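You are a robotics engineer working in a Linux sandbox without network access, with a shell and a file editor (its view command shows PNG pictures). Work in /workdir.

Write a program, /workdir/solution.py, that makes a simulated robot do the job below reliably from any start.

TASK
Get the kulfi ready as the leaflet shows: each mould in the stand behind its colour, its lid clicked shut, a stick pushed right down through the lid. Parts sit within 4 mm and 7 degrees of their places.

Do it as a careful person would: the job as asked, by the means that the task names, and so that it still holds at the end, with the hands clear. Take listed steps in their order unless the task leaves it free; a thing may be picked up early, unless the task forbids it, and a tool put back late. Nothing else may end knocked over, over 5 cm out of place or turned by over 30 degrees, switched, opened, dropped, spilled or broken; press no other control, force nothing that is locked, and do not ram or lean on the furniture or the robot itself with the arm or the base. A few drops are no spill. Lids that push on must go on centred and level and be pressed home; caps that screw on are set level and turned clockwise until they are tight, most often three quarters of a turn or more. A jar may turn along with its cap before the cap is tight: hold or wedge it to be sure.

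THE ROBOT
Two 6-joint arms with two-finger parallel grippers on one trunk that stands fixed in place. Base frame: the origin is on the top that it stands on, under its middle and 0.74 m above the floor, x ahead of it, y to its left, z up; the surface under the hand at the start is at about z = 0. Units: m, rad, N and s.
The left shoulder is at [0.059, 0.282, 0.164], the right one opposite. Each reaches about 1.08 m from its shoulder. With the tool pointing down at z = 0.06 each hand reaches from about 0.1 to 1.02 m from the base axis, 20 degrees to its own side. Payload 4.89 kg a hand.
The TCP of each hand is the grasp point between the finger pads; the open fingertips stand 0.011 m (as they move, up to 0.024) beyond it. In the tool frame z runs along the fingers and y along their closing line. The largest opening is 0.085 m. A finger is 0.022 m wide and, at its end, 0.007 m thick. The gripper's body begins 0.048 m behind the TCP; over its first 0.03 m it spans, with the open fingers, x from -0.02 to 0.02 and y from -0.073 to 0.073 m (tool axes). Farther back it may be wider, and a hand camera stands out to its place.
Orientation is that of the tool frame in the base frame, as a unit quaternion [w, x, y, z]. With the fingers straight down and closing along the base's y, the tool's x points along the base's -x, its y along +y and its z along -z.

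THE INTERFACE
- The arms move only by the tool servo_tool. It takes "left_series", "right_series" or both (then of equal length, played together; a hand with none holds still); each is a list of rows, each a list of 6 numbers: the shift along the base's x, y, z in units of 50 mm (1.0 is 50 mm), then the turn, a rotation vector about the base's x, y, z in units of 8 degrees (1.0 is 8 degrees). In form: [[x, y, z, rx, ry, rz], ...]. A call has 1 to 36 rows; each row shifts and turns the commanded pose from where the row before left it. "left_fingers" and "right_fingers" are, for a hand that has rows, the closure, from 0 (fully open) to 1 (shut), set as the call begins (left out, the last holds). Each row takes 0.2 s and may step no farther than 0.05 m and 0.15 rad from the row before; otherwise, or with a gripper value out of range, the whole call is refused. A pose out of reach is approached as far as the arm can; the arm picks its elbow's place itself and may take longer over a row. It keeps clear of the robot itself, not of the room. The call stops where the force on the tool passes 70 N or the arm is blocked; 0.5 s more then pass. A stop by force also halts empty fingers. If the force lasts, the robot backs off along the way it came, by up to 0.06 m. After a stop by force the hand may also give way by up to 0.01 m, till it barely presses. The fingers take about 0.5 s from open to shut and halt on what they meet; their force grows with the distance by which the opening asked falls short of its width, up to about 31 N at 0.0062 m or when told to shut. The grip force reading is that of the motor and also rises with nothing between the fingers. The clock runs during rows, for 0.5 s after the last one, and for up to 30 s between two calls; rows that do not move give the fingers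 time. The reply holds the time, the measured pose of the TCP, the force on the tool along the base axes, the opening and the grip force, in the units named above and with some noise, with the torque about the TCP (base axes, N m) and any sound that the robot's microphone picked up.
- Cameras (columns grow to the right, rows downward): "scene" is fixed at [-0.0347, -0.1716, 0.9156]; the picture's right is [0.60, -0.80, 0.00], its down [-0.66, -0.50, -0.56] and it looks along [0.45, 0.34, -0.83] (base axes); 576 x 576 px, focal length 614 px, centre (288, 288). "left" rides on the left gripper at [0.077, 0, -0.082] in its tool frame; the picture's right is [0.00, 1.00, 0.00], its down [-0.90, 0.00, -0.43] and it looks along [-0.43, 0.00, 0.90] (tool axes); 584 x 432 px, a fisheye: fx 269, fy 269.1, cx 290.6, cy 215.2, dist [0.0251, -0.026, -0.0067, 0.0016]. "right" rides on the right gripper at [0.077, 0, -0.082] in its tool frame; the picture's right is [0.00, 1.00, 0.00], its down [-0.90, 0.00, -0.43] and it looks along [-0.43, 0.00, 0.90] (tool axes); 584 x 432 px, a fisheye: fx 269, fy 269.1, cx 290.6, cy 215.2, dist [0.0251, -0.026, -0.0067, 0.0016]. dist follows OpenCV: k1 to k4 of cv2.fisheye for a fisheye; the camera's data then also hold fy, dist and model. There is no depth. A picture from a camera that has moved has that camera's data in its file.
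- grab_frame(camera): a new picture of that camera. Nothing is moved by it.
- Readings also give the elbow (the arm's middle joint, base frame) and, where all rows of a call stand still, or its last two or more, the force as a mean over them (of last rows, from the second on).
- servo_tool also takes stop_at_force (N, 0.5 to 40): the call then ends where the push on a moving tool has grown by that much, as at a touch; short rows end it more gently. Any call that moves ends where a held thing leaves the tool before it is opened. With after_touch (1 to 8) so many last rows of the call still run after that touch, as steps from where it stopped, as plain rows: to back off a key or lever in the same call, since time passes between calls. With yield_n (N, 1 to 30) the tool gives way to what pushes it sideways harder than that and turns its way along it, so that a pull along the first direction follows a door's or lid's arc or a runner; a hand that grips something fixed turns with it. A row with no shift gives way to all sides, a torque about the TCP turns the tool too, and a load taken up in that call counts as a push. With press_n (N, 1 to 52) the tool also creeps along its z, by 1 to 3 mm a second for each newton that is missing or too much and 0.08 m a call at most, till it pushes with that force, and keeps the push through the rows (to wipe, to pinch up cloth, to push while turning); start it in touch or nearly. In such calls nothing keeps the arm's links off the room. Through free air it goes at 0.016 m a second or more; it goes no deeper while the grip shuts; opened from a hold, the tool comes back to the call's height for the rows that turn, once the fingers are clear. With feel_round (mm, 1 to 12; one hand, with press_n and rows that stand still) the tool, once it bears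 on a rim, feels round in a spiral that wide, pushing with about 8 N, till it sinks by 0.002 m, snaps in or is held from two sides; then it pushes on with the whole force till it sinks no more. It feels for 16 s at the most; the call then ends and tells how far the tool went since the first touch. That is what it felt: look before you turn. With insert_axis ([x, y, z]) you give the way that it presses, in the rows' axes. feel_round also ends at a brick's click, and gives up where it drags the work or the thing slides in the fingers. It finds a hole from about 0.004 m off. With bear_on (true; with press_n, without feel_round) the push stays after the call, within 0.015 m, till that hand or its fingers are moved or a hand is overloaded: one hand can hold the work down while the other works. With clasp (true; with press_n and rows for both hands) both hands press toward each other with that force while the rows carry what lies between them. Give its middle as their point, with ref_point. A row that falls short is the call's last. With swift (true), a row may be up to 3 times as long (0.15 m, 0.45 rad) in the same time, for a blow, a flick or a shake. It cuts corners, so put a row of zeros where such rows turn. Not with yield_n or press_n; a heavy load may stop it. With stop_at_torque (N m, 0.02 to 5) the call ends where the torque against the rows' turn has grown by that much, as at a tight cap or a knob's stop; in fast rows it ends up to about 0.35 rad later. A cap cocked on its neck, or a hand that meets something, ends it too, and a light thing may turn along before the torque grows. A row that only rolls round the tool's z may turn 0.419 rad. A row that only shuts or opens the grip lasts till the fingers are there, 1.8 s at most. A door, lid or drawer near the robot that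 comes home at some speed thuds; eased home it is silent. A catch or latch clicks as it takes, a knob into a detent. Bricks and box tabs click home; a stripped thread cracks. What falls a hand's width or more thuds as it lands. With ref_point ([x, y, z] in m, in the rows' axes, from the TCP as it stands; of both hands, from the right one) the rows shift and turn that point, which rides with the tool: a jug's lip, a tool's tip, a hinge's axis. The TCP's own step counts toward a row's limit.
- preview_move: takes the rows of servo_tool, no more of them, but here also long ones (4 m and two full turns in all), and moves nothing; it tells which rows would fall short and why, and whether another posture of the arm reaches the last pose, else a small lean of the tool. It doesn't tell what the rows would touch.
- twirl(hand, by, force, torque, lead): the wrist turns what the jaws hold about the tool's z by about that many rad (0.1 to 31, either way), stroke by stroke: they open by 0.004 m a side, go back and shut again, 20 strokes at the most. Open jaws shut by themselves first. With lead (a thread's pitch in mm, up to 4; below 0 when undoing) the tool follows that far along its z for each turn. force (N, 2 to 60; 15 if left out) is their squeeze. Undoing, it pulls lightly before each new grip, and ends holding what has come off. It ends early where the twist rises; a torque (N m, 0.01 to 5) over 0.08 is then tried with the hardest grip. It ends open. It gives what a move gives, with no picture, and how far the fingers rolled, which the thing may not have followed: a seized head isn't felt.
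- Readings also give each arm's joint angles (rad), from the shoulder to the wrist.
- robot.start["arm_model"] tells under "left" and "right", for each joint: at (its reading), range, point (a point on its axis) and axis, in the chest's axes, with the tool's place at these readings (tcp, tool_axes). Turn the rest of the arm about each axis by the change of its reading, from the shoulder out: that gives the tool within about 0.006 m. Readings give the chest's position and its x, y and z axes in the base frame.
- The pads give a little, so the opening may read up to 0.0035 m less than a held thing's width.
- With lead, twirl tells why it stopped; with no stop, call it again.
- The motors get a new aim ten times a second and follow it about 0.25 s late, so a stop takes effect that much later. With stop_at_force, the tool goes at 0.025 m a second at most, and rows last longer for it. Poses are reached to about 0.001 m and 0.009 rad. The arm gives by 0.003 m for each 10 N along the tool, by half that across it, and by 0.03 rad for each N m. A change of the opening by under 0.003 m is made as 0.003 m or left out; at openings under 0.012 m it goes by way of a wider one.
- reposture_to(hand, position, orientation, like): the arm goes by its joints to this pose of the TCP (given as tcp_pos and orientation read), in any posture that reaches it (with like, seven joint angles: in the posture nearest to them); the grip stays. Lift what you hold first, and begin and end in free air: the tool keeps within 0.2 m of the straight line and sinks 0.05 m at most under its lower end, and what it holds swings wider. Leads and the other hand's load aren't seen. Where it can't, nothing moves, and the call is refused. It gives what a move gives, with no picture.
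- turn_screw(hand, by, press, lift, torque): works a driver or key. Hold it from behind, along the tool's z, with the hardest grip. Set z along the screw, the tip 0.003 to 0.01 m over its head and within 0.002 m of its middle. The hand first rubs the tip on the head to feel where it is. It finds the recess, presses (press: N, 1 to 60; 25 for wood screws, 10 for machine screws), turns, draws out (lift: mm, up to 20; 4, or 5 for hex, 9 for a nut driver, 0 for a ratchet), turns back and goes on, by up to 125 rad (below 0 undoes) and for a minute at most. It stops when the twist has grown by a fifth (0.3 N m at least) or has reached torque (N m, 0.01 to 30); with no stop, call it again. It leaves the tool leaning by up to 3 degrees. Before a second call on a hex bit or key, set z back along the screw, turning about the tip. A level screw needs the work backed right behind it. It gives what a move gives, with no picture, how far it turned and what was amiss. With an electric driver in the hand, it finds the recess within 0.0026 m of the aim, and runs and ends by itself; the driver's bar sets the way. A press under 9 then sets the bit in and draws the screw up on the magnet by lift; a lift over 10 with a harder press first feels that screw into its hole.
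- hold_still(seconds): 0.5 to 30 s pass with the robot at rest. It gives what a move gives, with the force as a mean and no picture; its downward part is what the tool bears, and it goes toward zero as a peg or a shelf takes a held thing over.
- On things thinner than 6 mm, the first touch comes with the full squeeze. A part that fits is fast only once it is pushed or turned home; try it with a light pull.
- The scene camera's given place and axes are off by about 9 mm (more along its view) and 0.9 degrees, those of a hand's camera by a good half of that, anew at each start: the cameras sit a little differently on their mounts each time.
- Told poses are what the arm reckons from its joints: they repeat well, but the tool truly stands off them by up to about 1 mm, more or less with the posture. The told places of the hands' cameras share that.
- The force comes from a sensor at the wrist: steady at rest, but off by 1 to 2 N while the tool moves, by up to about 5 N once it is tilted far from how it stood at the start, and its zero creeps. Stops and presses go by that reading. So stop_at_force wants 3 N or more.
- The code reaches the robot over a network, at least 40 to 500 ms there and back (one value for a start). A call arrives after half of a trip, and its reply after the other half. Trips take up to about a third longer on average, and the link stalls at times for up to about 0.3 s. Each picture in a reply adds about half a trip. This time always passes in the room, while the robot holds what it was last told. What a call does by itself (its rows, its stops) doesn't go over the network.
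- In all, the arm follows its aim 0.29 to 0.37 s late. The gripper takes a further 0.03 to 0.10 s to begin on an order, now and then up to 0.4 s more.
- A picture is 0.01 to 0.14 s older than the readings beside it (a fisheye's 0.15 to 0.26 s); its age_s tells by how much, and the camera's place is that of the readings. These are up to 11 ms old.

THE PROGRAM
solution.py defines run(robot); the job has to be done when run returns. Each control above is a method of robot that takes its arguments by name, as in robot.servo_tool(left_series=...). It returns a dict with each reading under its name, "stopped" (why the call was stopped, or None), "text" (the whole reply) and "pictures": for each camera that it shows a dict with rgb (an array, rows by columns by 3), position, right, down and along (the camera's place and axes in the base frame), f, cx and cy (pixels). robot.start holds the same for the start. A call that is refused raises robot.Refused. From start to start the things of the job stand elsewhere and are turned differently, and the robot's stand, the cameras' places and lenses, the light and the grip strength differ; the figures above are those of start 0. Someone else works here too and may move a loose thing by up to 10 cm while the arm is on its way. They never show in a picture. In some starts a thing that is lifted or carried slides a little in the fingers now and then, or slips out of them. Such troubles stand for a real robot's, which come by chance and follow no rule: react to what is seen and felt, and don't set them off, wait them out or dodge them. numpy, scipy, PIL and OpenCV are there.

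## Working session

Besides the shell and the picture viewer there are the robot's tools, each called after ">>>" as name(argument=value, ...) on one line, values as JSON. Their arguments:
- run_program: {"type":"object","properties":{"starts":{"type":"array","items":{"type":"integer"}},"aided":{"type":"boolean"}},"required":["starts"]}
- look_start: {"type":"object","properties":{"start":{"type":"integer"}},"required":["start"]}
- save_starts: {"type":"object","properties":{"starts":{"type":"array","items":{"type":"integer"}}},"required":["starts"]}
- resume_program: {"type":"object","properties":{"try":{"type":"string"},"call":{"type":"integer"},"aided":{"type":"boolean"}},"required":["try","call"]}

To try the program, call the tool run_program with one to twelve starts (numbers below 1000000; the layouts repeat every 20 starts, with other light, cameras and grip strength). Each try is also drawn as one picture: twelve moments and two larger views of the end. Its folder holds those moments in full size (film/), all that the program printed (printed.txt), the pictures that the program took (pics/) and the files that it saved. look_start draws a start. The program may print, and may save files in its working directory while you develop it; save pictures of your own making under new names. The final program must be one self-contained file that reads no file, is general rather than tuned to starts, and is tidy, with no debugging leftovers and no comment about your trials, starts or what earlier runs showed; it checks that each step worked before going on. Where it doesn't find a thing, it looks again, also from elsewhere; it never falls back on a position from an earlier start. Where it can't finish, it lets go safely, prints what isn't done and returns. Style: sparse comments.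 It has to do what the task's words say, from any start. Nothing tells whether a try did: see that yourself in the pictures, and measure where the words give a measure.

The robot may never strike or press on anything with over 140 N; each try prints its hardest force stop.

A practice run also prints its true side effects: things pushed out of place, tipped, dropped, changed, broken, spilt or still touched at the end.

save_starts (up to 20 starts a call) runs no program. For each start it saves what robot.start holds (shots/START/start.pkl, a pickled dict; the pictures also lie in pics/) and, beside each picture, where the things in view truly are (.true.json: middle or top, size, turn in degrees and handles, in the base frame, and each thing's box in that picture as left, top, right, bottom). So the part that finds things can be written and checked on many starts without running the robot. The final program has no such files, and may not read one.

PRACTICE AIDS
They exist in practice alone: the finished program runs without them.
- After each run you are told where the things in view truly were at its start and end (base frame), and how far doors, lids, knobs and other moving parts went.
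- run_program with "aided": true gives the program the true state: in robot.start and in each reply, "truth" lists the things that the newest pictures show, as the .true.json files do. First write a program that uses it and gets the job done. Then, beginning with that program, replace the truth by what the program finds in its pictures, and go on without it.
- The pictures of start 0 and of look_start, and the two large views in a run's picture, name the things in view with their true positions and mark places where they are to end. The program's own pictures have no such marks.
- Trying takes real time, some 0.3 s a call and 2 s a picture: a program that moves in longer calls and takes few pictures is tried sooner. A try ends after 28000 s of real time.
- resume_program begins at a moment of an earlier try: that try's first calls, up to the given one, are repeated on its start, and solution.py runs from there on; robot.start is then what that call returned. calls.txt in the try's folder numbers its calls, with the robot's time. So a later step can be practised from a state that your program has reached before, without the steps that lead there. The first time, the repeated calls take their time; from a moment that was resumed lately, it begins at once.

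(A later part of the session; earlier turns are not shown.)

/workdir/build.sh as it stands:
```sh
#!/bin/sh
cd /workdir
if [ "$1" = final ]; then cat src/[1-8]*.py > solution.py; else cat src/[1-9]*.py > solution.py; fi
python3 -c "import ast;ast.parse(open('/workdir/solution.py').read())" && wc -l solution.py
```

>>> run_program(starts=[1000,1001,1002,1003,1004,1005,1006,1007,1008,1009,1010,1013])

```text
start 1000: the program ran to its end; ended at 737 s after 522 calls; force stops 0; side effects: none; picture: runs/033_start1000/film.png
truly, at the start (base frame, m): kulfi stand middle [0.317, 0.206, 0.022], turned -100.0 degrees; green mould middle [0.398, 0.467, 0.046], turned -89.0 degrees; bamboo stick middle [0.427, 0.029, 0.064], turned -90.0 degrees; green mould middle [0.287, 0.541, 0.046], turned -89.0 degrees; bamboo stick middle [0.427, -0.007, 0.064], turned -90.0 degrees; orange mould middle [0.289, 0.389, 0.046], turned -89.0 degrees; bamboo stick middle [0.427, -0.043, 0.064], turned -90.0 degrees; orange mould middle [0.397, 0.543, 0.046], turned -89.0 degrees; bamboo stick middle [0.427, -0.079, 0.064], turned -90.0 degrees; pink mould middle [0.288, 0.465, 0.046], turned -89.0 degrees; bamboo stick middle [0.427, -0.115, 0.064], turned -90.0 degrees; pink mould middle [0.41, 0.388, 0.046], turned 38.0 degrees; bamboo stick middle [0.427, -0.151, 0.064], turned -90.0 degrees; mould lid middle [0.259, 0.019, 0.016], turned 90.0 degrees; mould lid middle [0.259, -0.061, 0.016], turned 90.0 degrees; mould lid middle [0.259, -0.141, 0.016], turned 90.0 degrees
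truly, at the end (base frame, m): kulfi stand middle [0.317, 0.206, 0.022], turned -100.0 degrees; green mould middle [0.375, 0.272, 0.045], turned -98.0 degrees; bamboo stick middle [0.361, 0.197, 0.083], turned -35.0 degrees; green mould middle [0.303, 0.284, 0.045], turned -94.0 degrees; bamboo stick middle [0.289, 0.212, 0.083], turned -40.0 degrees; orange mould middle [0.361, 0.197, 0.045], turned -94.0 degrees; bamboo stick middle [0.375, 0.272, 0.083], turned -139.0 degrees; bamboo stick middle [0.304, 0.284, 0.083], turned -36.0 degrees; pink mould middle [0.277, 0.138, 0.045], turned -94.0 degrees; bamboo stick middle [0.349, 0.123, 0.083], turned -36.0 degrees; pink mould middle [0.348, 0.124, 0.045], turned 34.0 degrees; bamboo stick middle [0.277, 0.138, 0.083], turned -97.0 degrees; mould lid middle [0.361, 0.197, 0.079], turned 85.0 degrees; mould lid middle [0.303, 0.284, 0.079], turned 100.0 degrees; mould lid middle [0.277, 0.138, 0.079], turned 92.0 degrees; mould lid middle [0.289, 0.212, 0.079], turned 48.0 degrees
all six are ready

start 1001: the program ran to its end; ended at 913 s after 1075 calls; force stops 0; side effects: none; picture: runs/033_start1001/film.png
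truly, at the start (base frame, m): kulfi stand middle [0.345, 0.206, 0.022], turned -92.0 degrees; green mould middle [0.399, 0.485, 0.046], turned -82.0 degrees; bamboo stick middle [0.427, 0.029, 0.064], turned -90.0 degrees; green mould middle [0.279, 0.543, 0.046], turned -82.0 degrees; bamboo stick middle [0.427, -0.007, 0.064], turned -90.0 degrees; orange mould middle [0.302, 0.393, 0.046], turned -82.0 degrees; bamboo stick middle [0.427, -0.043, 0.064], turned -90.0 degrees; orange mould middle [0.388, 0.56, 0.046], turned -82.0 degrees; bamboo stick middle [0.427, -0.079, 0.064], turned -90.0 degrees; pink mould middle [0.29, 0.468, 0.046], turned -82.0 degrees; bamboo stick middle [0.427, -0.115, 0.064], turned -90.0 degrees; pink mould middle [0.41, 0.409, 0.046], turned -82.0 degrees; bamboo stick middle [0.427, -0.151, 0.064], turned -90.0 degrees; mould lid middle [0.259, 0.019, 0.016], turned 90.0 degrees; mould lid middle [0.259, -0.061, 0.016], turned 90.0 degrees; mould lid middle [0.259, -0.141, 0.016], turned 90.0 degrees
truly, at the end (base frame, m): kulfi stand middle [0.345, 0.206, 0.022], turned -92.0 degrees; bamboo stick middle [0.391, 0.204, 0.083], turned -25.0 degrees; bamboo stick middle [0.319, 0.208, 0.083], turned -42.0 degrees; orange mould middle [0.39, 0.204, 0.045], turned -78.0 degrees; bamboo stick middle [0.392, 0.28, 0.083], turned -133.0 degrees; bamboo stick middle [0.322, 0.283, 0.083], turned -146.0 degrees; pink mould middle [0.315, 0.134, 0.045], turned 133.0 degrees; bamboo stick middle [0.385, 0.13, 0.083], turned -43.0 degrees; pink mould middle [0.385, 0.13, 0.045], turned -79.0 degrees; bamboo stick middle [0.315, 0.133, 0.083], turned -87.0 degrees; mould lid middle [0.318, 0.208, 0.079], turned 93.0 degrees; mould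 lid middle [0.321, 0.283, 0.079], turned 92.0 degrees; mould lid middle [0.315, 0.134, 0.079], turned 93.0 degrees; mould lid middle [0.39, 0.204, 0.079], turned 93.0 degrees; mould lid middle [0.392, 0.28, 0.079], turned 122.0 degrees; mould lid middle [0.385, 0.13, 0.079], turned 93.0 degrees
setback: stopped in row 8 (left hand): the held thing left the tool; the commanded pose is now the measured one
setback: stopped in row 5 (left hand): the held thing left the tool; the commanded pose is now the measured one
all six are ready

start 1002: the program ran to its end; ended at 1108 s after 856 calls; force stops 0; side effects: none; picture: runs/033_start1002/film.png
truly, at the start (base frame, m): kulfi stand middle [0.347, 0.198, 0.022], turned -91.0 degrees; green mould middle [0.403, 0.467, 0.046], turned -88.0 degrees; bamboo stick middle [0.427, 0.029, 0.064], turned -90.0 degrees; green mould middle [0.291, 0.54, 0.046], turned -88.0 degrees; bamboo stick middle [0.427, -0.007, 0.064], turned -90.0 degrees; orange mould middle [0.295, 0.388, 0.046], turned -88.0 degrees; bamboo stick middle [0.427, -0.043, 0.064], turned -90.0 degrees; orange mould middle [0.401, 0.543, 0.046], turned -88.0 degrees; bamboo stick middle [0.427, -0.079, 0.064], turned -90.0 degrees; pink mould middle [0.293, 0.464, 0.046], turned -88.0 degrees; bamboo stick middle [0.427, -0.115, 0.064], turned -90.0 degrees; pink mould middle [0.405, 0.391, 0.046], turned -88.0 degrees; bamboo stick middle [0.427, -0.151, 0.064], turned -90.0 degrees; mould lid middle [0.259, 0.019, 0.016], turned 90.0 degrees; mould lid middle [0.259, -0.061, 0.016], turned 90.0 degrees; mould lid middle [0.259, -0.141, 0.016], turned 90.0 degrees
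truly, at the end (base frame, m): kulfi stand middle [0.347, 0.198, 0.022], turned -91.0 degrees; green mould middle [0.393, 0.271, 0.045], turned -74.0 degrees; bamboo stick middle [0.391, 0.196, 0.083], turned -149.0 degrees; green mould middle [0.321, 0.273, 0.045], turned -87.0 degrees; bamboo stick middle [0.32, 0.198, 0.083], turned -149.0 degrees; orange mould middle [0.391, 0.197, 0.045], turned -88.0 degrees; bamboo stick middle [0.393, 0.271, 0.083], turned -45.0 degrees; orange mould middle [0.32, 0.198, 0.045], turned -123.0 degrees; bamboo stick middle [0.322, 0.273, 0.083], turned -136.0 degrees; pink mould middle [0.319, 0.123, 0.045], turned -88.0 degrees; bamboo stick middle [0.391, 0.122, 0.083], turned -149.0 degrees; pink mould middle [0.391, 0.122, 0.045], turned -87.0 degrees; bamboo stick middle [0.319, 0.122, 0.083], turned -59.0 degrees; mould lid middle [0.32, 0.198, 0.079], turned 75.0 degrees; mould lid middle [0.321, 0.273, 0.079], turned 121.0 degrees; mould lid middle [0.319, 0.123, 0.079], turned 121.0 degrees
setback: stopped in row 11 (left hand): the held thing left the tool; the commanded pose is now the measured one
setback: the green isn't where it was
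setback: the orange isn't where it was
all six are ready

start 1003: the program ran to its end; ended at 1065 s after 995 calls; force stops 0; side effects: none; picture: runs/033_start1003/film.png
truly, at the start (base frame, m): kulfi stand middle [0.223, 0.162, 0.022], turned -93.0 degrees; green mould middle [0.312, 0.435, 0.046], turned -89.0 degrees; bamboo stick middle [0.327, -0.021, 0.064], turned -90.0 degrees; green mould middle [0.201, 0.51, 0.046], turned -89.0 degrees; bamboo stick middle [0.327, -0.057, 0.064], turned -90.0 degrees; orange mould middle [0.203, 0.358, 0.046], turned -89.0 degrees; bamboo stick middle [0.327, -0.093, 0.064], turned -90.0 degrees; orange mould middle [0.311, 0.511, 0.046], turned -89.0 degrees; bamboo stick middle [0.327, -0.129, 0.064], turned -90.0 degrees; pink mould middle [0.202, 0.434, 0.046], turned -89.0 degrees; bamboo stick middle [0.327, -0.165, 0.064], turned -90.0 degrees; pink mould middle [0.313, 0.359, 0.046], turned -89.0 degrees; bamboo stick middle [0.327, -0.201, 0.064], turned -90.0 degrees; mould lid middle [0.159, -0.031, 0.016], turned 90.0 degrees; mould lid middle [0.159, -0.111, 0.016], turned 90.0 degrees; mould lid middle [0.159, -0.191, 0.016], turned 90.0 degrees
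truly, at the end (base frame, m): kulfi stand middle [0.223, 0.162, 0.022], turned -93.0 degrees; green mould middle [0.2, 0.237, 0.045], turned -74.0 degrees; bamboo stick middle [0.267, 0.158, 0.083], turned -146.0 degrees; green mould middle [0.272, 0.233, 0.045], turned -86.0 degrees; bamboo stick middle [0.196, 0.162, 0.083], turned -147.0 degrees; orange mould middle [0.267, 0.159, 0.045], turned 46.0 degrees; bamboo stick middle [0.272, 0.233, 0.083], turned -145.0 degrees; bamboo stick middle [0.201, 0.237, 0.083], turned -146.0 degrees; pink mould middle [0.191, 0.088, 0.045], turned -86.0 degrees; bamboo stick middle [0.263, 0.083, 0.083], turned -146.0 degrees; pink mould middle [0.263, 0.084, 0.045], turned -111.0 degrees; bamboo stick middle [0.191, 0.087, 0.083], turned -86.0 degrees; mould lid middle [0.196, 0.163, 0.079], turned 94.0 degrees; mould lid middle [0.2, 0.237, 0.08], turned 93.0 degrees; mould lid middle [0.191, 0.088, 0.079], turned 93.0 degrees; mould lid middle [0.267, 0.159, 0.079], turned 93.0 degrees
setback: the orange isn't where it was
setback: the green isn't where it was
setback: the green isn't where it was
all six are ready

start 1004: the program ran to its end; ended at 653 s after 501 calls; force stops 0; side effects: none; picture: runs/033_start1004/film.png
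truly, at the start (base frame, m): kulfi stand middle [0.347, 0.2, 0.022], turned -81.0 degrees; green mould middle [0.396, 0.484, 0.046], turned -87.0 degrees; bamboo stick middle [0.427, 0.029, 0.064], turned -90.0 degrees; green mould middle [0.281, 0.553, 0.046], turned -87.0 degrees; bamboo stick middle [0.427, -0.007, 0.064], turned -90.0 degrees; orange mould middle [0.291, 0.402, 0.046], turned -87.0 degrees; bamboo stick middle [0.427, -0.043, 0.064], turned -90.0 degrees; orange mould middle [0.391, 0.56, 0.046], turned -87.0 degrees; bamboo stick middle [0.427, -0.079, 0.064], turned -90.0 degrees; pink mould middle [0.286, 0.477, 0.046], turned -87.0 degrees; bamboo stick middle [0.427, -0.115, 0.064], turned -90.0 degrees; pink mould middle [0.4, 0.408, 0.046], turned -87.0 degrees; bamboo stick middle [0.427, -0.151, 0.064], turned -90.0 degrees; mould lid middle [0.259, 0.019, 0.016], turned 90.0 degrees; mould lid middle [0.259, -0.061, 0.016], turned 90.0 degrees; mould lid middle [0.259, -0.141, 0.016], turned 90.0 degrees
truly, at the end (base frame, m): kulfi stand middle [0.347, 0.2, 0.022], turned -81.0 degrees; green mould middle [0.38, 0.282, 0.045], turned -80.0 degrees; bamboo stick middle [0.39, 0.208, 0.083], turned -41.0 degrees; green mould middle [0.308, 0.271, 0.045], turned -79.0 degrees; bamboo stick middle [0.32, 0.197, 0.083], turned -141.0 degrees; orange mould middle [0.39, 0.208, 0.045], turned -79.0 degrees; bamboo stick middle [0.38, 0.282, 0.083], turned -40.0 degrees; orange mould middle [0.32, 0.197, 0.045], turned -79.0 degrees; bamboo stick middle [0.309, 0.271, 0.083], turned -40.0 degrees; pink mould middle [0.331, 0.122, 0.045], turned -82.0 degrees; bamboo stick middle [0.402, 0.133, 0.083], turned -142.0 degrees; pink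 mould middle [0.402, 0.134, 0.045], turned -80.0 degrees; bamboo stick middle [0.332, 0.122, 0.083], turned -81.0 degrees; mould lid middle [0.32, 0.197, 0.079], turned 81.0 degrees; mould lid middle [0.308, 0.271, 0.079], turned 82.0 degrees; mould lid middle [0.331, 0.122, 0.079], turned 82.0 degrees
all six are ready

start 1005: the program ran to its end; ended at 722 s after 550 calls; force stops 0; side effects: none; picture: runs/033_start1005/film.png
truly, at the start (base frame, m): kulfi stand middle [0.269, 0.163, 0.022], turned -89.0 degrees; green mould middle [0.343, 0.422, 0.046], turned -90.0 degrees; bamboo stick middle [0.377, -0.021, 0.064], turned -90.0 degrees; green mould middle [0.233, 0.498, 0.046], turned -90.0 degrees; bamboo stick middle [0.377, -0.057, 0.064], turned -90.0 degrees; orange mould middle [0.233, 0.346, 0.046], turned -90.0 degrees; bamboo stick middle [0.377, -0.093, 0.064], turned -90.0 degrees; orange mould middle [0.343, 0.498, 0.046], turned -90.0 degrees; bamboo stick middle [0.377, -0.129, 0.064], turned -90.0 degrees; pink mould middle [0.233, 0.422, 0.046], turned -90.0 degrees; bamboo stick middle [0.377, -0.165, 0.064], turned -90.0 degrees; pink mould middle [0.338, 0.333, 0.046], turned -160.0 degrees; bamboo stick middle [0.377, -0.201, 0.064], turned -90.0 degrees; mould lid middle [0.209, -0.031, 0.016], turned 90.0 degrees; mould lid middle [0.209, -0.111, 0.016], turned 90.0 degrees; mould lid middle [0.209, -0.191, 0.016], turned 90.0 degrees
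truly, at the end (base frame, m): kulfi stand middle [0.269, 0.163, 0.022], turned -89.0 degrees; green mould middle [0.313, 0.239, 0.045], turned -90.0 degrees; bamboo stick middle [0.315, 0.164, 0.083], turned -30.0 degrees; green mould middle [0.241, 0.239, 0.045], turned -91.0 degrees; bamboo stick middle [0.242, 0.164, 0.083], turned -30.0 degrees; orange mould middle [0.314, 0.165, 0.045], turned -94.0 degrees; bamboo stick middle [0.313, 0.239, 0.083], turned -135.0 degrees; orange mould middle [0.242, 0.164, 0.045], turned -90.0 degrees; bamboo stick middle [0.241, 0.239, 0.083], turned -30.0 degrees; pink mould middle [0.243, 0.088, 0.045], turned -90.0 degrees; bamboo stick middle [0.315, 0.089, 0.083], turned -29.0 degrees; pink mould middle [0.315, 0.09, 0.045], turned -50.0 degrees; bamboo stick middle [0.242, 0.087, 0.083], turned -90.0 degrees; mould lid middle [0.242, 0.164, 0.079], turned 90.0 degrees; mould lid middle [0.241, 0.239, 0.079], turned 91.0 degrees; mould lid middle [0.243, 0.088, 0.079], turned 90.0 degrees
setback: the pink isn't where it was
all six are ready

start 1006: the program ran to its end; ended at 657 s after 548 calls; force stops 0; side effects: none; picture: runs/033_start1006/film.png
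truly, at the start (base frame, m): kulfi stand middle [0.273, 0.211, 0.022], turned -95.0 degrees; green mould middle [0.36, 0.473, 0.046], turned -91.0 degrees; bamboo stick middle [0.365, 0.042, 0.064], turned -85.0 degrees; green mould middle [0.252, 0.551, 0.046], turned -91.0 degrees; bamboo stick middle [0.369, 0.006, 0.064], turned -85.0 degrees; orange mould middle [0.248, 0.399, 0.046], turned -91.0 degrees; bamboo stick middle [0.372, -0.03, 0.064], turned -85.0 degrees; orange mould middle [0.362, 0.549, 0.046], turned -91.0 degrees; bamboo stick middle [0.375, -0.066, 0.064], turned -85.0 degrees; pink mould middle [0.25, 0.475, 0.046], turned -91.0 degrees; bamboo stick middle [0.378, -0.102, 0.064], turned -85.0 degrees; pink mould middle [0.358, 0.397, 0.046], turned -91.0 degrees; bamboo stick middle [0.381, -0.138, 0.064], turned -85.0 degrees; mould lid middle [0.199, 0.017, 0.016], turned 95.0 degrees; mould lid middle [0.206, -0.063, 0.016], turned 95.0 degrees; mould lid middle [0.213, -0.143, 0.016], turned 95.0 degrees
truly, at the end (base frame, m): kulfi stand middle [0.273, 0.211, 0.022], turned -95.0 degrees; green mould middle [0.323, 0.281, 0.045], turned -86.0 degrees; bamboo stick middle [0.318, 0.205, 0.083], turned -40.0 degrees; green mould middle [0.253, 0.287, 0.045], turned -83.0 degrees; bamboo stick middle [0.247, 0.213, 0.083], turned -40.0 degrees; orange mould middle [0.317, 0.206, 0.045], turned -86.0 degrees; bamboo stick middle [0.323, 0.281, 0.083], turned -41.0 degrees; orange mould middle [0.246, 0.213, 0.045], turned -84.0 degrees; bamboo stick middle [0.254, 0.287, 0.083], turned -138.0 degrees; pink mould middle [0.238, 0.139, 0.045], turned 168.0 degrees; bamboo stick middle [0.311, 0.131, 0.083], turned -41.0 degrees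; pink mould middle [0.31, 0.132, 0.045], turned -86.0 degrees; bamboo stick middle [0.238, 0.139, 0.083], turned -79.0 degrees; mould lid middle [0.246, 0.213, 0.079], turned 105.0 degrees; mould lid middle [0.253, 0.287, 0.079], turned 120.0 degrees; mould lid middle [0.238, 0.139, 0.079], turned 120.0 degrees
all six are ready

start 1007: the program ran to its end; ended at 933 s after 553 calls; force stops 0; side effects: none; picture: runs/033_start1007/film.png
truly, at the start (base frame, m): kulfi stand middle [0.358, 0.094, 0.022], turned 5.0 degrees; green mould middle [0.395, 0.37, 0.046], turned -85.0 degrees; bamboo stick middle [0.427, -0.071, 0.064], turned -90.0 degrees; green mould middle [0.278, 0.435, 0.046], turned -85.0 degrees; bamboo stick middle [0.427, -0.107, 0.064], turned -90.0 degrees; orange mould middle [0.293, 0.284, 0.046], turned -85.0 degrees; bamboo stick middle [0.427, -0.143, 0.064], turned -90.0 degrees; orange mould middle [0.385, 0.458, 0.046], turned -130.0 degrees; bamboo stick middle [0.427, -0.179, 0.064], turned -90.0 degrees; pink mould middle [0.285, 0.36, 0.046], turned -85.0 degrees; bamboo stick middle [0.427, -0.215, 0.064], turned -90.0 degrees; pink mould middle [0.402, 0.294, 0.046], turned -85.0 degrees; bamboo stick middle [0.427, -0.251, 0.064], turned -90.0 degrees; mould lid middle [0.259, -0.081, 0.016], turned 90.0 degrees; mould lid middle [0.259, -0.161, 0.016], turned 90.0 degrees; mould lid middle [0.259, -0.241, 0.016], turned 90.0 degrees
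truly, at the end (base frame, m): kulfi stand middle [0.358, 0.094, 0.022], turned 5.0 degrees; green mould middle [0.28, 0.131, 0.045], turned -84.0 degrees; bamboo stick middle [0.356, 0.139, 0.083], turned -40.0 degrees; green mould middle [0.286, 0.061, 0.045], turned -90.0 degrees; bamboo stick middle [0.362, 0.066, 0.083], turned -41.0 degrees; orange mould middle [0.355, 0.139, 0.045], turned -93.0 degrees; bamboo stick middle [0.28, 0.131, 0.083], turned -139.0 degrees; orange mould middle [0.361, 0.066, 0.045], turned -135.0 degrees; bamboo stick middle [0.286, 0.061, 0.083], turned -40.0 degrees; pink mould middle [0.436, 0.073, 0.045], turned -90.0 degrees; bamboo stick middle [0.429, 0.144, 0.083], turned -156.0 degrees; pink mould middle [0.429, 0.144, 0.045], turned 43.0 degrees; bamboo stick middle [0.436, 0.072, 0.083], turned -96.0 degrees; mould lid middle [0.361, 0.066, 0.079], turned 54.0 degrees; mould lid middle [0.286, 0.061, 0.079], turned 55.0 degrees; mould lid middle [0.436, 0.073, 0.079], turned 54.0 degrees
setback: the pink isn't where it was
all six are ready

start 1008: the program ran to its end; ended at 1071 s after 593 calls; force stops 0; side effects: none; picture: runs/033_start1008/film.png
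truly, at the start (base frame, m): kulfi stand middle [0.297, 0.175, 0.022], turned 165.0 degrees; green mould middle [0.341, 0.447, 0.046], turned -83.0 degrees; bamboo stick middle [0.377, -0.021, 0.064], turned -90.0 degrees; green mould middle [0.223, 0.509, 0.046], turned -83.0 degrees; bamboo stick middle [0.377, -0.057, 0.064], turned -90.0 degrees; orange mould middle [0.243, 0.345, 0.046], turned 171.0 degrees; bamboo stick middle [0.377, -0.093, 0.064], turned -90.0 degrees; orange mould middle [0.347, 0.523, 0.046], turned 152.0 degrees; bamboo stick middle [0.377, -0.129, 0.064], turned -90.0 degrees; pink mould middle [0.232, 0.433, 0.046], turned -83.0 degrees; bamboo stick middle [0.377, -0.165, 0.064], turned -90.0 degrees; pink mould middle [0.356, 0.358, 0.046], turned 36.0 degrees; bamboo stick middle [0.377, -0.201, 0.064], turned -90.0 degrees; mould lid middle [0.209, -0.031, 0.016], turned 90.0 degrees; mould lid middle [0.209, -0.111, 0.016], turned 90.0 degrees; mould lid middle [0.209, -0.191, 0.016], turned 90.0 degrees
truly, at the end (base frame, m): kulfi stand middle [0.297, 0.175, 0.022], turned 165.0 degrees; green mould middle [0.358, 0.114, 0.045], turned -83.0 degrees; bamboo stick middle [0.286, 0.131, 0.083], turned -30.0 degrees; green mould middle [0.377, 0.182, 0.045], turned -83.0 degrees; bamboo stick middle [0.306, 0.202, 0.083], turned -45.0 degrees; orange mould middle [0.287, 0.131, 0.045], turned -159.0 degrees; bamboo stick middle [0.358, 0.113, 0.083], turned -30.0 degrees; orange mould middle [0.305, 0.202, 0.045], turned 152.0 degrees; bamboo stick middle [0.377, 0.181, 0.083], turned -30.0 degrees; pink mould middle [0.232, 0.221, 0.045], turned -83.0 degrees; bamboo stick middle [0.214, 0.151, 0.083], turned -30.0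 degrees; pink mould middle [0.213, 0.151, 0.045], turned 35.0 degrees; bamboo stick middle [0.232, 0.22, 0.083], turned -91.0 degrees; mould lid middle [0.305, 0.202, 0.079], turned 105.0 degrees; mould lid middle [0.377, 0.182, 0.079], turned 105.0 degrees; mould lid middle [0.232, 0.221, 0.079], turned 105.0 degrees
setback: the stand isn't where it was
setback: the stand isn't where it was
setback: the stand isn't where it was
setback: the stand isn't where it was
setback: the stand isn't where it was
all six are ready

start 1009: the program ran to its end; ended at 623 s after 493 calls; force stops 0; side effects: none; picture: runs/033_start1009/film.png
truly, at the start (base frame, m): kulfi stand middle [0.334, 0.193, 0.022], turned -86.0 degrees; green mould middle [0.401, 0.461, 0.046], turned -89.0 degrees; bamboo stick middle [0.427, 0.029, 0.064], turned -90.0 degrees; green mould middle [0.303, 0.545, 0.046], turned 165.0 degrees; bamboo stick middle [0.427, -0.007, 0.064], turned -90.0 degrees; orange mould middle [0.299, 0.401, 0.046], turned 129.0 degrees; bamboo stick middle [0.427, -0.043, 0.064], turned -90.0 degrees; orange mould middle [0.4, 0.537, 0.046], turned -89.0 degrees; bamboo stick middle [0.427, -0.079, 0.064], turned -90.0 degrees; pink mould middle [0.295, 0.478, 0.046], turned -178.0 degrees; bamboo stick middle [0.427, -0.115, 0.064], turned -90.0 degrees; pink mould middle [0.402, 0.385, 0.046], turned -89.0 degrees; bamboo stick middle [0.427, -0.151, 0.064], turned -90.0 degrees; mould lid middle [0.259, 0.019, 0.016], turned 90.0 degrees; mould lid middle [0.259, -0.061, 0.016], turned 90.0 degrees; mould lid middle [0.259, -0.141, 0.016], turned 90.0 degrees
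truly, at the end (base frame, m): kulfi stand middle [0.334, 0.193, 0.022], turned -86.0 degrees; green mould middle [0.374, 0.271, 0.045], turned -93.0 degrees; bamboo stick middle [0.379, 0.195, 0.083], turned -34.0 degrees; green mould middle [0.302, 0.266, 0.045], turned 132.0 degrees; bamboo stick middle [0.307, 0.192, 0.083], turned -138.0 degrees; orange mould middle [0.378, 0.195, 0.045], turned 126.0 degrees; bamboo stick middle [0.375, 0.272, 0.083], turned -35.0 degrees; orange mould middle [0.306, 0.192, 0.045], turned -94.0 degrees; bamboo stick middle [0.303, 0.266, 0.083], turned -34.0 degrees; pink mould middle [0.311, 0.118, 0.045], turned 171.0 degrees; bamboo stick middle [0.382, 0.12, 0.083], turned -138.0 degrees; pink mould middle [0.383, 0.121, 0.045], turned -93.0 degrees; bamboo stick middle [0.311, 0.117, 0.083], turned -95.0 degrees; mould lid middle [0.306, 0.192, 0.079], turned 56.0 degrees; mould lid middle [0.302, 0.266, 0.079], turned 116.0 degrees; mould lid middle [0.311, 0.118, 0.079], turned 116.0 degrees
all six are ready

start 1010: the program ran to its end; ended at 711 s after 485 calls; force stops 0; side effects: none; picture: runs/033_start1010/film.png
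truly, at the start (base frame, m): kulfi stand middle [0.323, 0.199, 0.022], turned -82.0 degrees; green mould middle [0.388, 0.463, 0.046], turned -94.0 degrees; bamboo stick middle [0.427, 0.029, 0.064], turned -90.0 degrees; green mould middle [0.284, 0.548, 0.046], turned -94.0 degrees; bamboo stick middle [0.427, -0.007, 0.064], turned -90.0 degrees; orange mould middle [0.272, 0.396, 0.046], turned -94.0 degrees; bamboo stick middle [0.427, -0.043, 0.064], turned -90.0 degrees; orange mould middle [0.394, 0.539, 0.046], turned -94.0 degrees; bamboo stick middle [0.427, -0.079, 0.064], turned -90.0 degrees; pink mould middle [0.278, 0.472, 0.046], turned -94.0 degrees; bamboo stick middle [0.427, -0.115, 0.064], turned -90.0 degrees; pink mould middle [0.382, 0.388, 0.046], turned -94.0 degrees; bamboo stick middle [0.427, -0.151, 0.064], turned -90.0 degrees; mould lid middle [0.259, 0.019, 0.016], turned 90.0 degrees; mould lid middle [0.259, -0.061, 0.016], turned 90.0 degrees; mould lid middle [0.259, -0.141, 0.016], turned 90.0 degrees
truly, at the end (base frame, m): kulfi stand middle [0.323, 0.199, 0.022], turned -82.0 degrees; green mould middle [0.357, 0.279, 0.045], turned -85.0 degrees; bamboo stick middle [0.368, 0.204, 0.083], turned -40.0 degrees; green mould middle [0.286, 0.271, 0.045], turned -87.0 degrees; bamboo stick middle [0.297, 0.194, 0.083], turned -139.0 degrees; orange mould middle [0.368, 0.204, 0.045], turned -87.0 degrees; bamboo stick middle [0.357, 0.278, 0.083], turned -40.0 degrees; orange mould middle [0.296, 0.195, 0.045], turned -85.0 degrees; bamboo stick middle [0.287, 0.271, 0.083], turned -140.0 degrees; pink mould middle [0.306, 0.12, 0.045], turned -86.0 degrees; bamboo stick middle [0.378, 0.129, 0.083], turned -41.0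 degrees; pink mould middle [0.378, 0.13, 0.045], turned -87.0 degrees; bamboo stick middle [0.307, 0.12, 0.083], turned -80.0 degrees; mould lid middle [0.296, 0.195, 0.079], turned 52.0 degrees; mould lid middle [0.286, 0.271, 0.079], turned 84.0 degrees; mould lid middle [0.306, 0.12, 0.079], turned 83.0 degrees
all six are ready

start 1013: the program ran to its end; ended at 651 s after 507 calls; force stops 0; side effects: none; picture: runs/033_start1013/film.png
truly, at the start (base frame, m): kulfi stand middle [0.333, 0.06, 0.022], turned -96.0 degrees; green mould middle [0.401, 0.325, 0.046], turned -91.0 degrees; bamboo stick middle [0.427, -0.121, 0.064], turned -90.0 degrees; green mould middle [0.293, 0.403, 0.046], turned -91.0 degrees; bamboo stick middle [0.427, -0.157, 0.064], turned -90.0 degrees; orange mould middle [0.29, 0.251, 0.046], turned -91.0 degrees; bamboo stick middle [0.427, -0.193, 0.064], turned -90.0 degrees; orange mould middle [0.403, 0.401, 0.046], turned -91.0 degrees; bamboo stick middle [0.427, -0.229, 0.064], turned -90.0 degrees; pink mould middle [0.298, 0.317, 0.046], turned -105.0 degrees; bamboo stick middle [0.427, -0.265, 0.064], turned -90.0 degrees; pink mould middle [0.4, 0.249, 0.046], turned -91.0 degrees; bamboo stick middle [0.427, -0.301, 0.064], turned -90.0 degrees; mould lid middle [0.259, -0.131, 0.016], turned 90.0 degrees; mould lid middle [0.259, -0.211, 0.016], turned 90.0 degrees; mould lid middle [0.259, -0.291, 0.016], turned 90.0 degrees
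truly, at the end (base frame, m): kulfi stand middle [0.334, 0.06, 0.022], turned -96.0 degrees; green mould middle [0.386, 0.13, 0.045], turned -85.0 degrees; bamboo stick middle [0.378, 0.055, 0.083], turned -40.0 degrees; green mould middle [0.315, 0.137, 0.045], turned -85.0 degrees; bamboo stick middle [0.306, 0.063, 0.083], turned -40.0 degrees; orange mould middle [0.378, 0.056, 0.045], turned -131.0 degrees; bamboo stick middle [0.386, 0.129, 0.083], turned -40.0 degrees; orange mould middle [0.306, 0.063, 0.045], turned -85.0 degrees; bamboo stick middle [0.315, 0.137, 0.083], turned -141.0 degrees; pink mould middle [0.298, -0.011, 0.045], turned -99.0 degrees; bamboo stick middle [0.37, -0.02, 0.083], turned -40.0 degrees; pink mould middle [0.37, -0.02, 0.045], turned -85.0 degrees; bamboo stick middle [0.298, -0.012, 0.083], turned -82.0 degrees; mould lid middle [0.306, 0.063, 0.079], turned 97.0 degrees; mould lid middle [0.315, 0.137, 0.079], turned 112.0 degrees; mould lid middle [0.298, -0.011, 0.079], turned 112.0 degrees
all six are ready
```

```bash
cd /workdir && cp solution.py dev/final_v6.py && diff <(cat src/[1-8]*.py) solution.py && echo same && python3 - <<'E'
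import cv2,numpy as np,glob
ims=[]
for d in sorted(glob.glob('runs/033_*')):
    im=cv2.imread(sorted(glob.glob(d+'/film/*.png'))[-1])
    im=cv2.resize(im,(480,480),interpolation=cv2.INTER_AREA)
    cv2.putText(im,d[-4:],(5,25),0,0.8,(0,255,255),2); ims.append(im)
cv2.imwrite('dev/m1.png',np.vstack([np.hstack(ims[i:i+4]) for i in range(0,12,4)])); print('ok')
E
```

```text
same
ok
```

View /workdir/dev/m1.png

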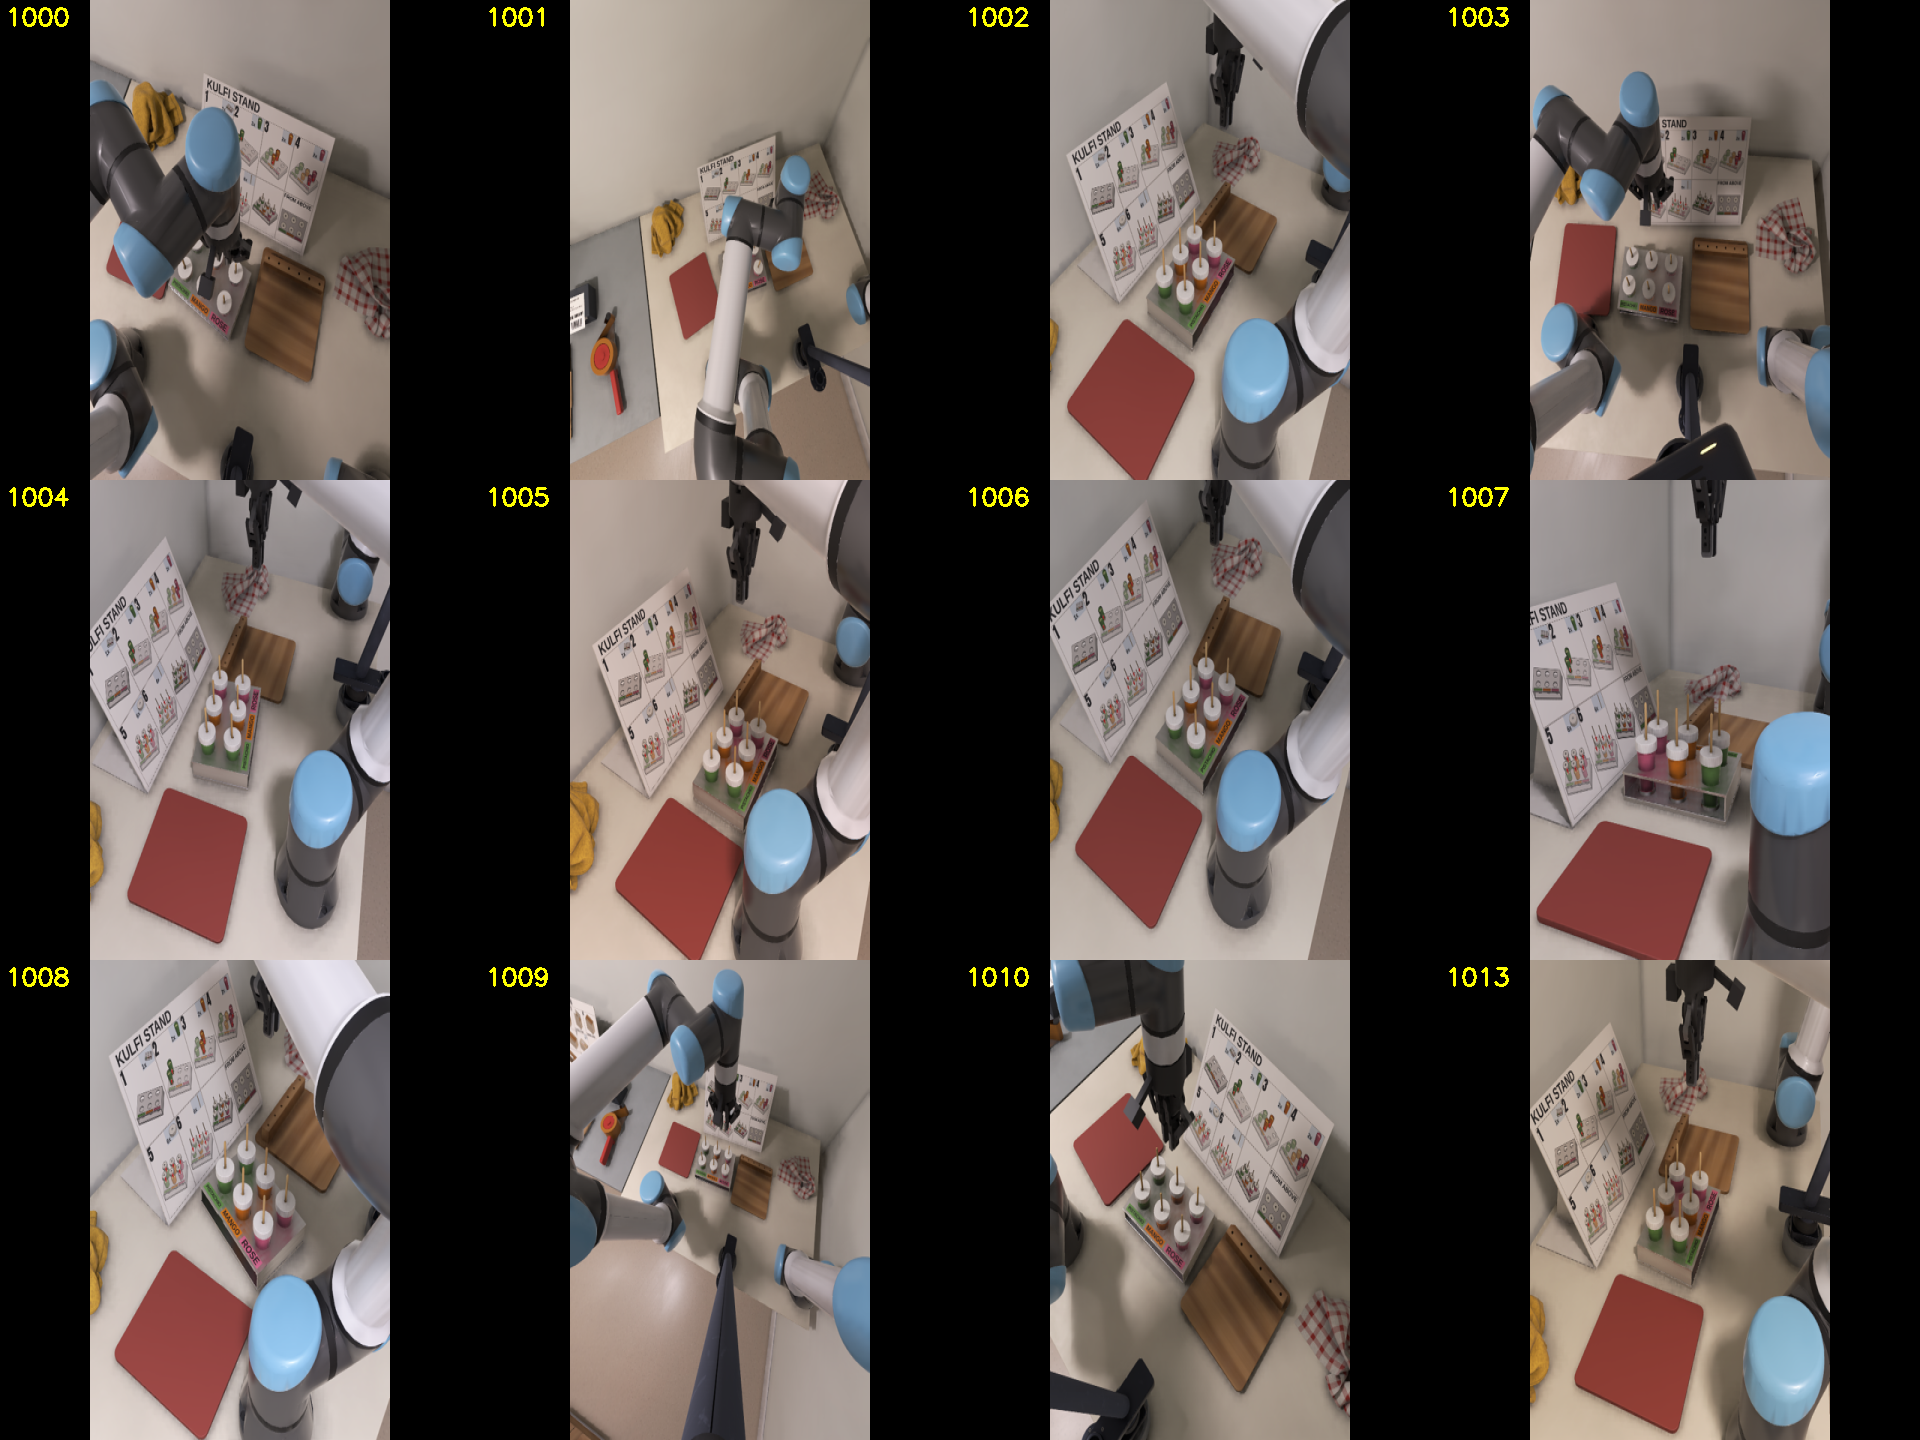

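```bash
cd /workdir && python3 - <<'E'
import cv2,numpy as np,glob
ims=[]
for n in (1000,1001,1009):
    fs=sorted(glob.glob(f'runs/033_start{n}/pics/*left.png'),key=lambda f:int(f.split('/')[-1].split('_')[0]))
    im=cv2.imread(fs[-2]); cv2.putText(im,str(n),(5,25),0,0.8,(0,255,255),2); ims.append(im)
cv2.imwrite('dev/m1.png',np.hstack(ims)); print('ok')
E
./build.sh
```

```text
ok
1902 solution.py
```

>>> run_program(starts=[1008,1003,1002], aided=true)

```text
start 1008: the program ran to its end; ended at 1076 s after 593 calls; force stops 0; side effects: none; picture: runs/034_start1008/film.png
truly, at the start (base frame, m): kulfi stand middle [0.297, 0.175, 0.022], turned 165.0 degrees; green mould middle [0.341, 0.447, 0.046], turned -83.0 degrees; bamboo stick middle [0.377, -0.021, 0.064], turned -90.0 degrees; green mould middle [0.223, 0.509, 0.046], turned -83.0 degrees; bamboo stick middle [0.377, -0.057, 0.064], turned -90.0 degrees; orange mould middle [0.243, 0.345, 0.046], turned 171.0 degrees; bamboo stick middle [0.377, -0.093, 0.064], turned -90.0 degrees; orange mould middle [0.347, 0.523, 0.046], turned 152.0 degrees; bamboo stick middle [0.377, -0.129, 0.064], turned -90.0 degrees; pink mould middle [0.232, 0.433, 0.046], turned -83.0 degrees; bamboo stick middle [0.377, -0.165, 0.064], turned -90.0 degrees; pink mould middle [0.356, 0.358, 0.046], turned 36.0 degrees; bamboo stick middle [0.377, -0.201, 0.064], turned -90.0 degrees; mould lid middle [0.209, -0.031, 0.016], turned 90.0 degrees; mould lid middle [0.209, -0.111, 0.016], turned 90.0 degrees; mould lid middle [0.209, -0.191, 0.016], turned 90.0 degrees
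truly, at the end (base frame, m): kulfi stand middle [0.297, 0.175, 0.022], turned 165.0 degrees; green mould middle [0.358, 0.113, 0.045], turned -83.0 degrees; bamboo stick middle [0.286, 0.131, 0.083], turned -45.0 degrees; green mould middle [0.377, 0.183, 0.045], turned -83.0 degrees; bamboo stick middle [0.306, 0.202, 0.083], turned -30.0 degrees; orange mould middle [0.287, 0.131, 0.045], turned -160.0 degrees; bamboo stick middle [0.358, 0.113, 0.083], turned -30.0 degrees; orange mould middle [0.305, 0.203, 0.045], turned 152.0 degrees; bamboo stick middle [0.376, 0.183, 0.083], turned -30.0 degrees; pink mould middle [0.232, 0.22, 0.045], turned -83.0 degrees; bamboo stick middle [0.213, 0.151, 0.083], turned -31.0 degrees; pink mould middle [0.213, 0.152, 0.045], turned 35.0 degrees; bamboo stick middle [0.232, 0.22, 0.083], turned -91.0 degrees; mould lid middle [0.305, 0.203, 0.079], turned 105.0 degrees; mould lid middle [0.377, 0.183, 0.079], turned 104.0 degrees; mould lid middle [0.232, 0.22, 0.079], turned 105.0 degrees
setback: the stand isn't where it was
setback: the stand isn't where it was
setback: the stand isn't where it was
setback: the stand isn't where it was
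setback: the stand isn't where it was
all six are ready

start 1003: the program ran to its end; ended at 904 s after 875 calls; force stops 0; side effects: none; picture: runs/034_start1003/film.png
truly, at the start (base frame, m): kulfi stand middle [0.223, 0.162, 0.022], turned -93.0 degrees; green mould middle [0.312, 0.435, 0.046], turned -89.0 degrees; bamboo stick middle [0.327, -0.021, 0.064], turned -90.0 degrees; green mould middle [0.201, 0.51, 0.046], turned -89.0 degrees; bamboo stick middle [0.327, -0.057, 0.064], turned -90.0 degrees; orange mould middle [0.203, 0.358, 0.046], turned -89.0 degrees; bamboo stick middle [0.327, -0.093, 0.064], turned -90.0 degrees; orange mould middle [0.311, 0.511, 0.046], turned -89.0 degrees; bamboo stick middle [0.327, -0.129, 0.064], turned -90.0 degrees; pink mould middle [0.202, 0.434, 0.046], turned -89.0 degrees; bamboo stick middle [0.327, -0.165, 0.064], turned -90.0 degrees; pink mould middle [0.313, 0.359, 0.046], turned -89.0 degrees; bamboo stick middle [0.327, -0.201, 0.064], turned -90.0 degrees; mould lid middle [0.159, -0.031, 0.016], turned 90.0 degrees; mould lid middle [0.159, -0.111, 0.016], turned 90.0 degrees; mould lid middle [0.159, -0.191, 0.016], turned 90.0 degrees
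truly, at the end (base frame, m): kulfi stand middle [0.223, 0.162, 0.022], turned -93.0 degrees; green mould middle [0.272, 0.233, 0.045], turned -116.0 degrees; bamboo stick middle [0.268, 0.158, 0.083], turned -144.0 degrees; green mould middle [0.2, 0.238, 0.045], turned -86.0 degrees; bamboo stick middle [0.196, 0.162, 0.083], turned -147.0 degrees; orange mould middle [0.268, 0.158, 0.045], turned -83.0 degrees; bamboo stick middle [0.271, 0.233, 0.083], turned -42.0 degrees; bamboo stick middle [0.201, 0.238, 0.083], turned -145.0 degrees; pink mould middle [0.19, 0.089, 0.045], turned -101.0 degrees; bamboo stick middle [0.263, 0.083, 0.083], turned -140.0 degrees; pink mould middle [0.263, 0.084, 0.045], turned -16.0 degrees; bamboo stick middle [0.19, 0.088, 0.083], turned -86.0 degrees; mould lid middle [0.196, 0.163, 0.079], turned 93.0 degrees; mould lid middle [0.2, 0.238, 0.079], turned 95.0 degrees; mould lid middle [0.19, 0.089, 0.079], turned 93.0 degrees; mould lid middle [0.268, 0.158, 0.079], turned 93.0 degrees
setback: the pink isn't where it was
all six are ready

start 1002: the program ran to its end; ended at 1121 s after 620 calls; force stops 0; side effects: none; picture: runs/034_start1002/film.png
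truly, at the start (base frame, m): kulfi stand middle [0.347, 0.198, 0.022], turned -91.0 degrees; green mould middle [0.403, 0.467, 0.046], turned -88.0 degrees; bamboo stick middle [0.427, 0.029, 0.064], turned -90.0 degrees; green mould middle [0.291, 0.54, 0.046], turned -88.0 degrees; bamboo stick middle [0.427, -0.007, 0.064], turned -90.0 degrees; orange mould middle [0.295, 0.388, 0.046], turned -88.0 degrees; bamboo stick middle [0.427, -0.043, 0.064], turned -90.0 degrees; orange mould middle [0.401, 0.543, 0.046], turned -88.0 degrees; bamboo stick middle [0.427, -0.079, 0.064], turned -90.0 degrees; pink mould middle [0.293, 0.464, 0.046], turned -88.0 degrees; bamboo stick middle [0.427, -0.115, 0.064], turned -90.0 degrees; pink mould middle [0.405, 0.391, 0.046], turned -88.0 degrees; bamboo stick middle [0.427, -0.151, 0.064], turned -90.0 degrees; mould lid middle [0.259, 0.019, 0.016], turned 90.0 degrees; mould lid middle [0.259, -0.061, 0.016], turned 90.0 degrees; mould lid middle [0.259, -0.141, 0.016], turned 90.0 degrees
truly, at the end (base frame, m): kulfi stand middle [0.347, 0.198, 0.022], turned -91.0 degrees; green mould middle [0.393, 0.271, 0.045], turned -86.0 degrees; bamboo stick middle [0.39, 0.196, 0.083], turned -148.0 degrees; green mould middle [0.321, 0.273, 0.045], turned -35.0 degrees; bamboo stick middle [0.32, 0.197, 0.083], turned -149.0 degrees; orange mould middle [0.39, 0.196, 0.045], turned -166.0 degrees; bamboo stick middle [0.393, 0.271, 0.083], turned -45.0 degrees; orange mould middle [0.32, 0.198, 0.045], turned -3.0 degrees; bamboo stick middle [0.321, 0.273, 0.083], turned -149.0 degrees; pink mould middle [0.319, 0.123, 0.045], turned 18.0 degrees; bamboo stick middle [0.391, 0.122, 0.083], turned -132.0 degrees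; pink mould middle [0.39, 0.122, 0.045], turned -71.0 degrees; bamboo stick middle [0.32, 0.122, 0.083], turned -89.0 degrees; mould lid middle [0.32, 0.198, 0.079], turned 75.0 degrees; mould lid middle [0.321, 0.273, 0.079], turned 91.0 degrees; mould lid middle [0.319, 0.123, 0.079], turned 121.0 degrees
setback: stopped in row 7 (left hand): the held thing left the tool; the commanded pose is now the measured one
setback: stopped in row 6 (left hand): the held thing left the tool; the commanded pose is now the measured one
setback: stopped in row 14 (left hand): the held thing left the tool; the commanded pose is now the measured one
setback: no pink can be gripped
all six are ready
```

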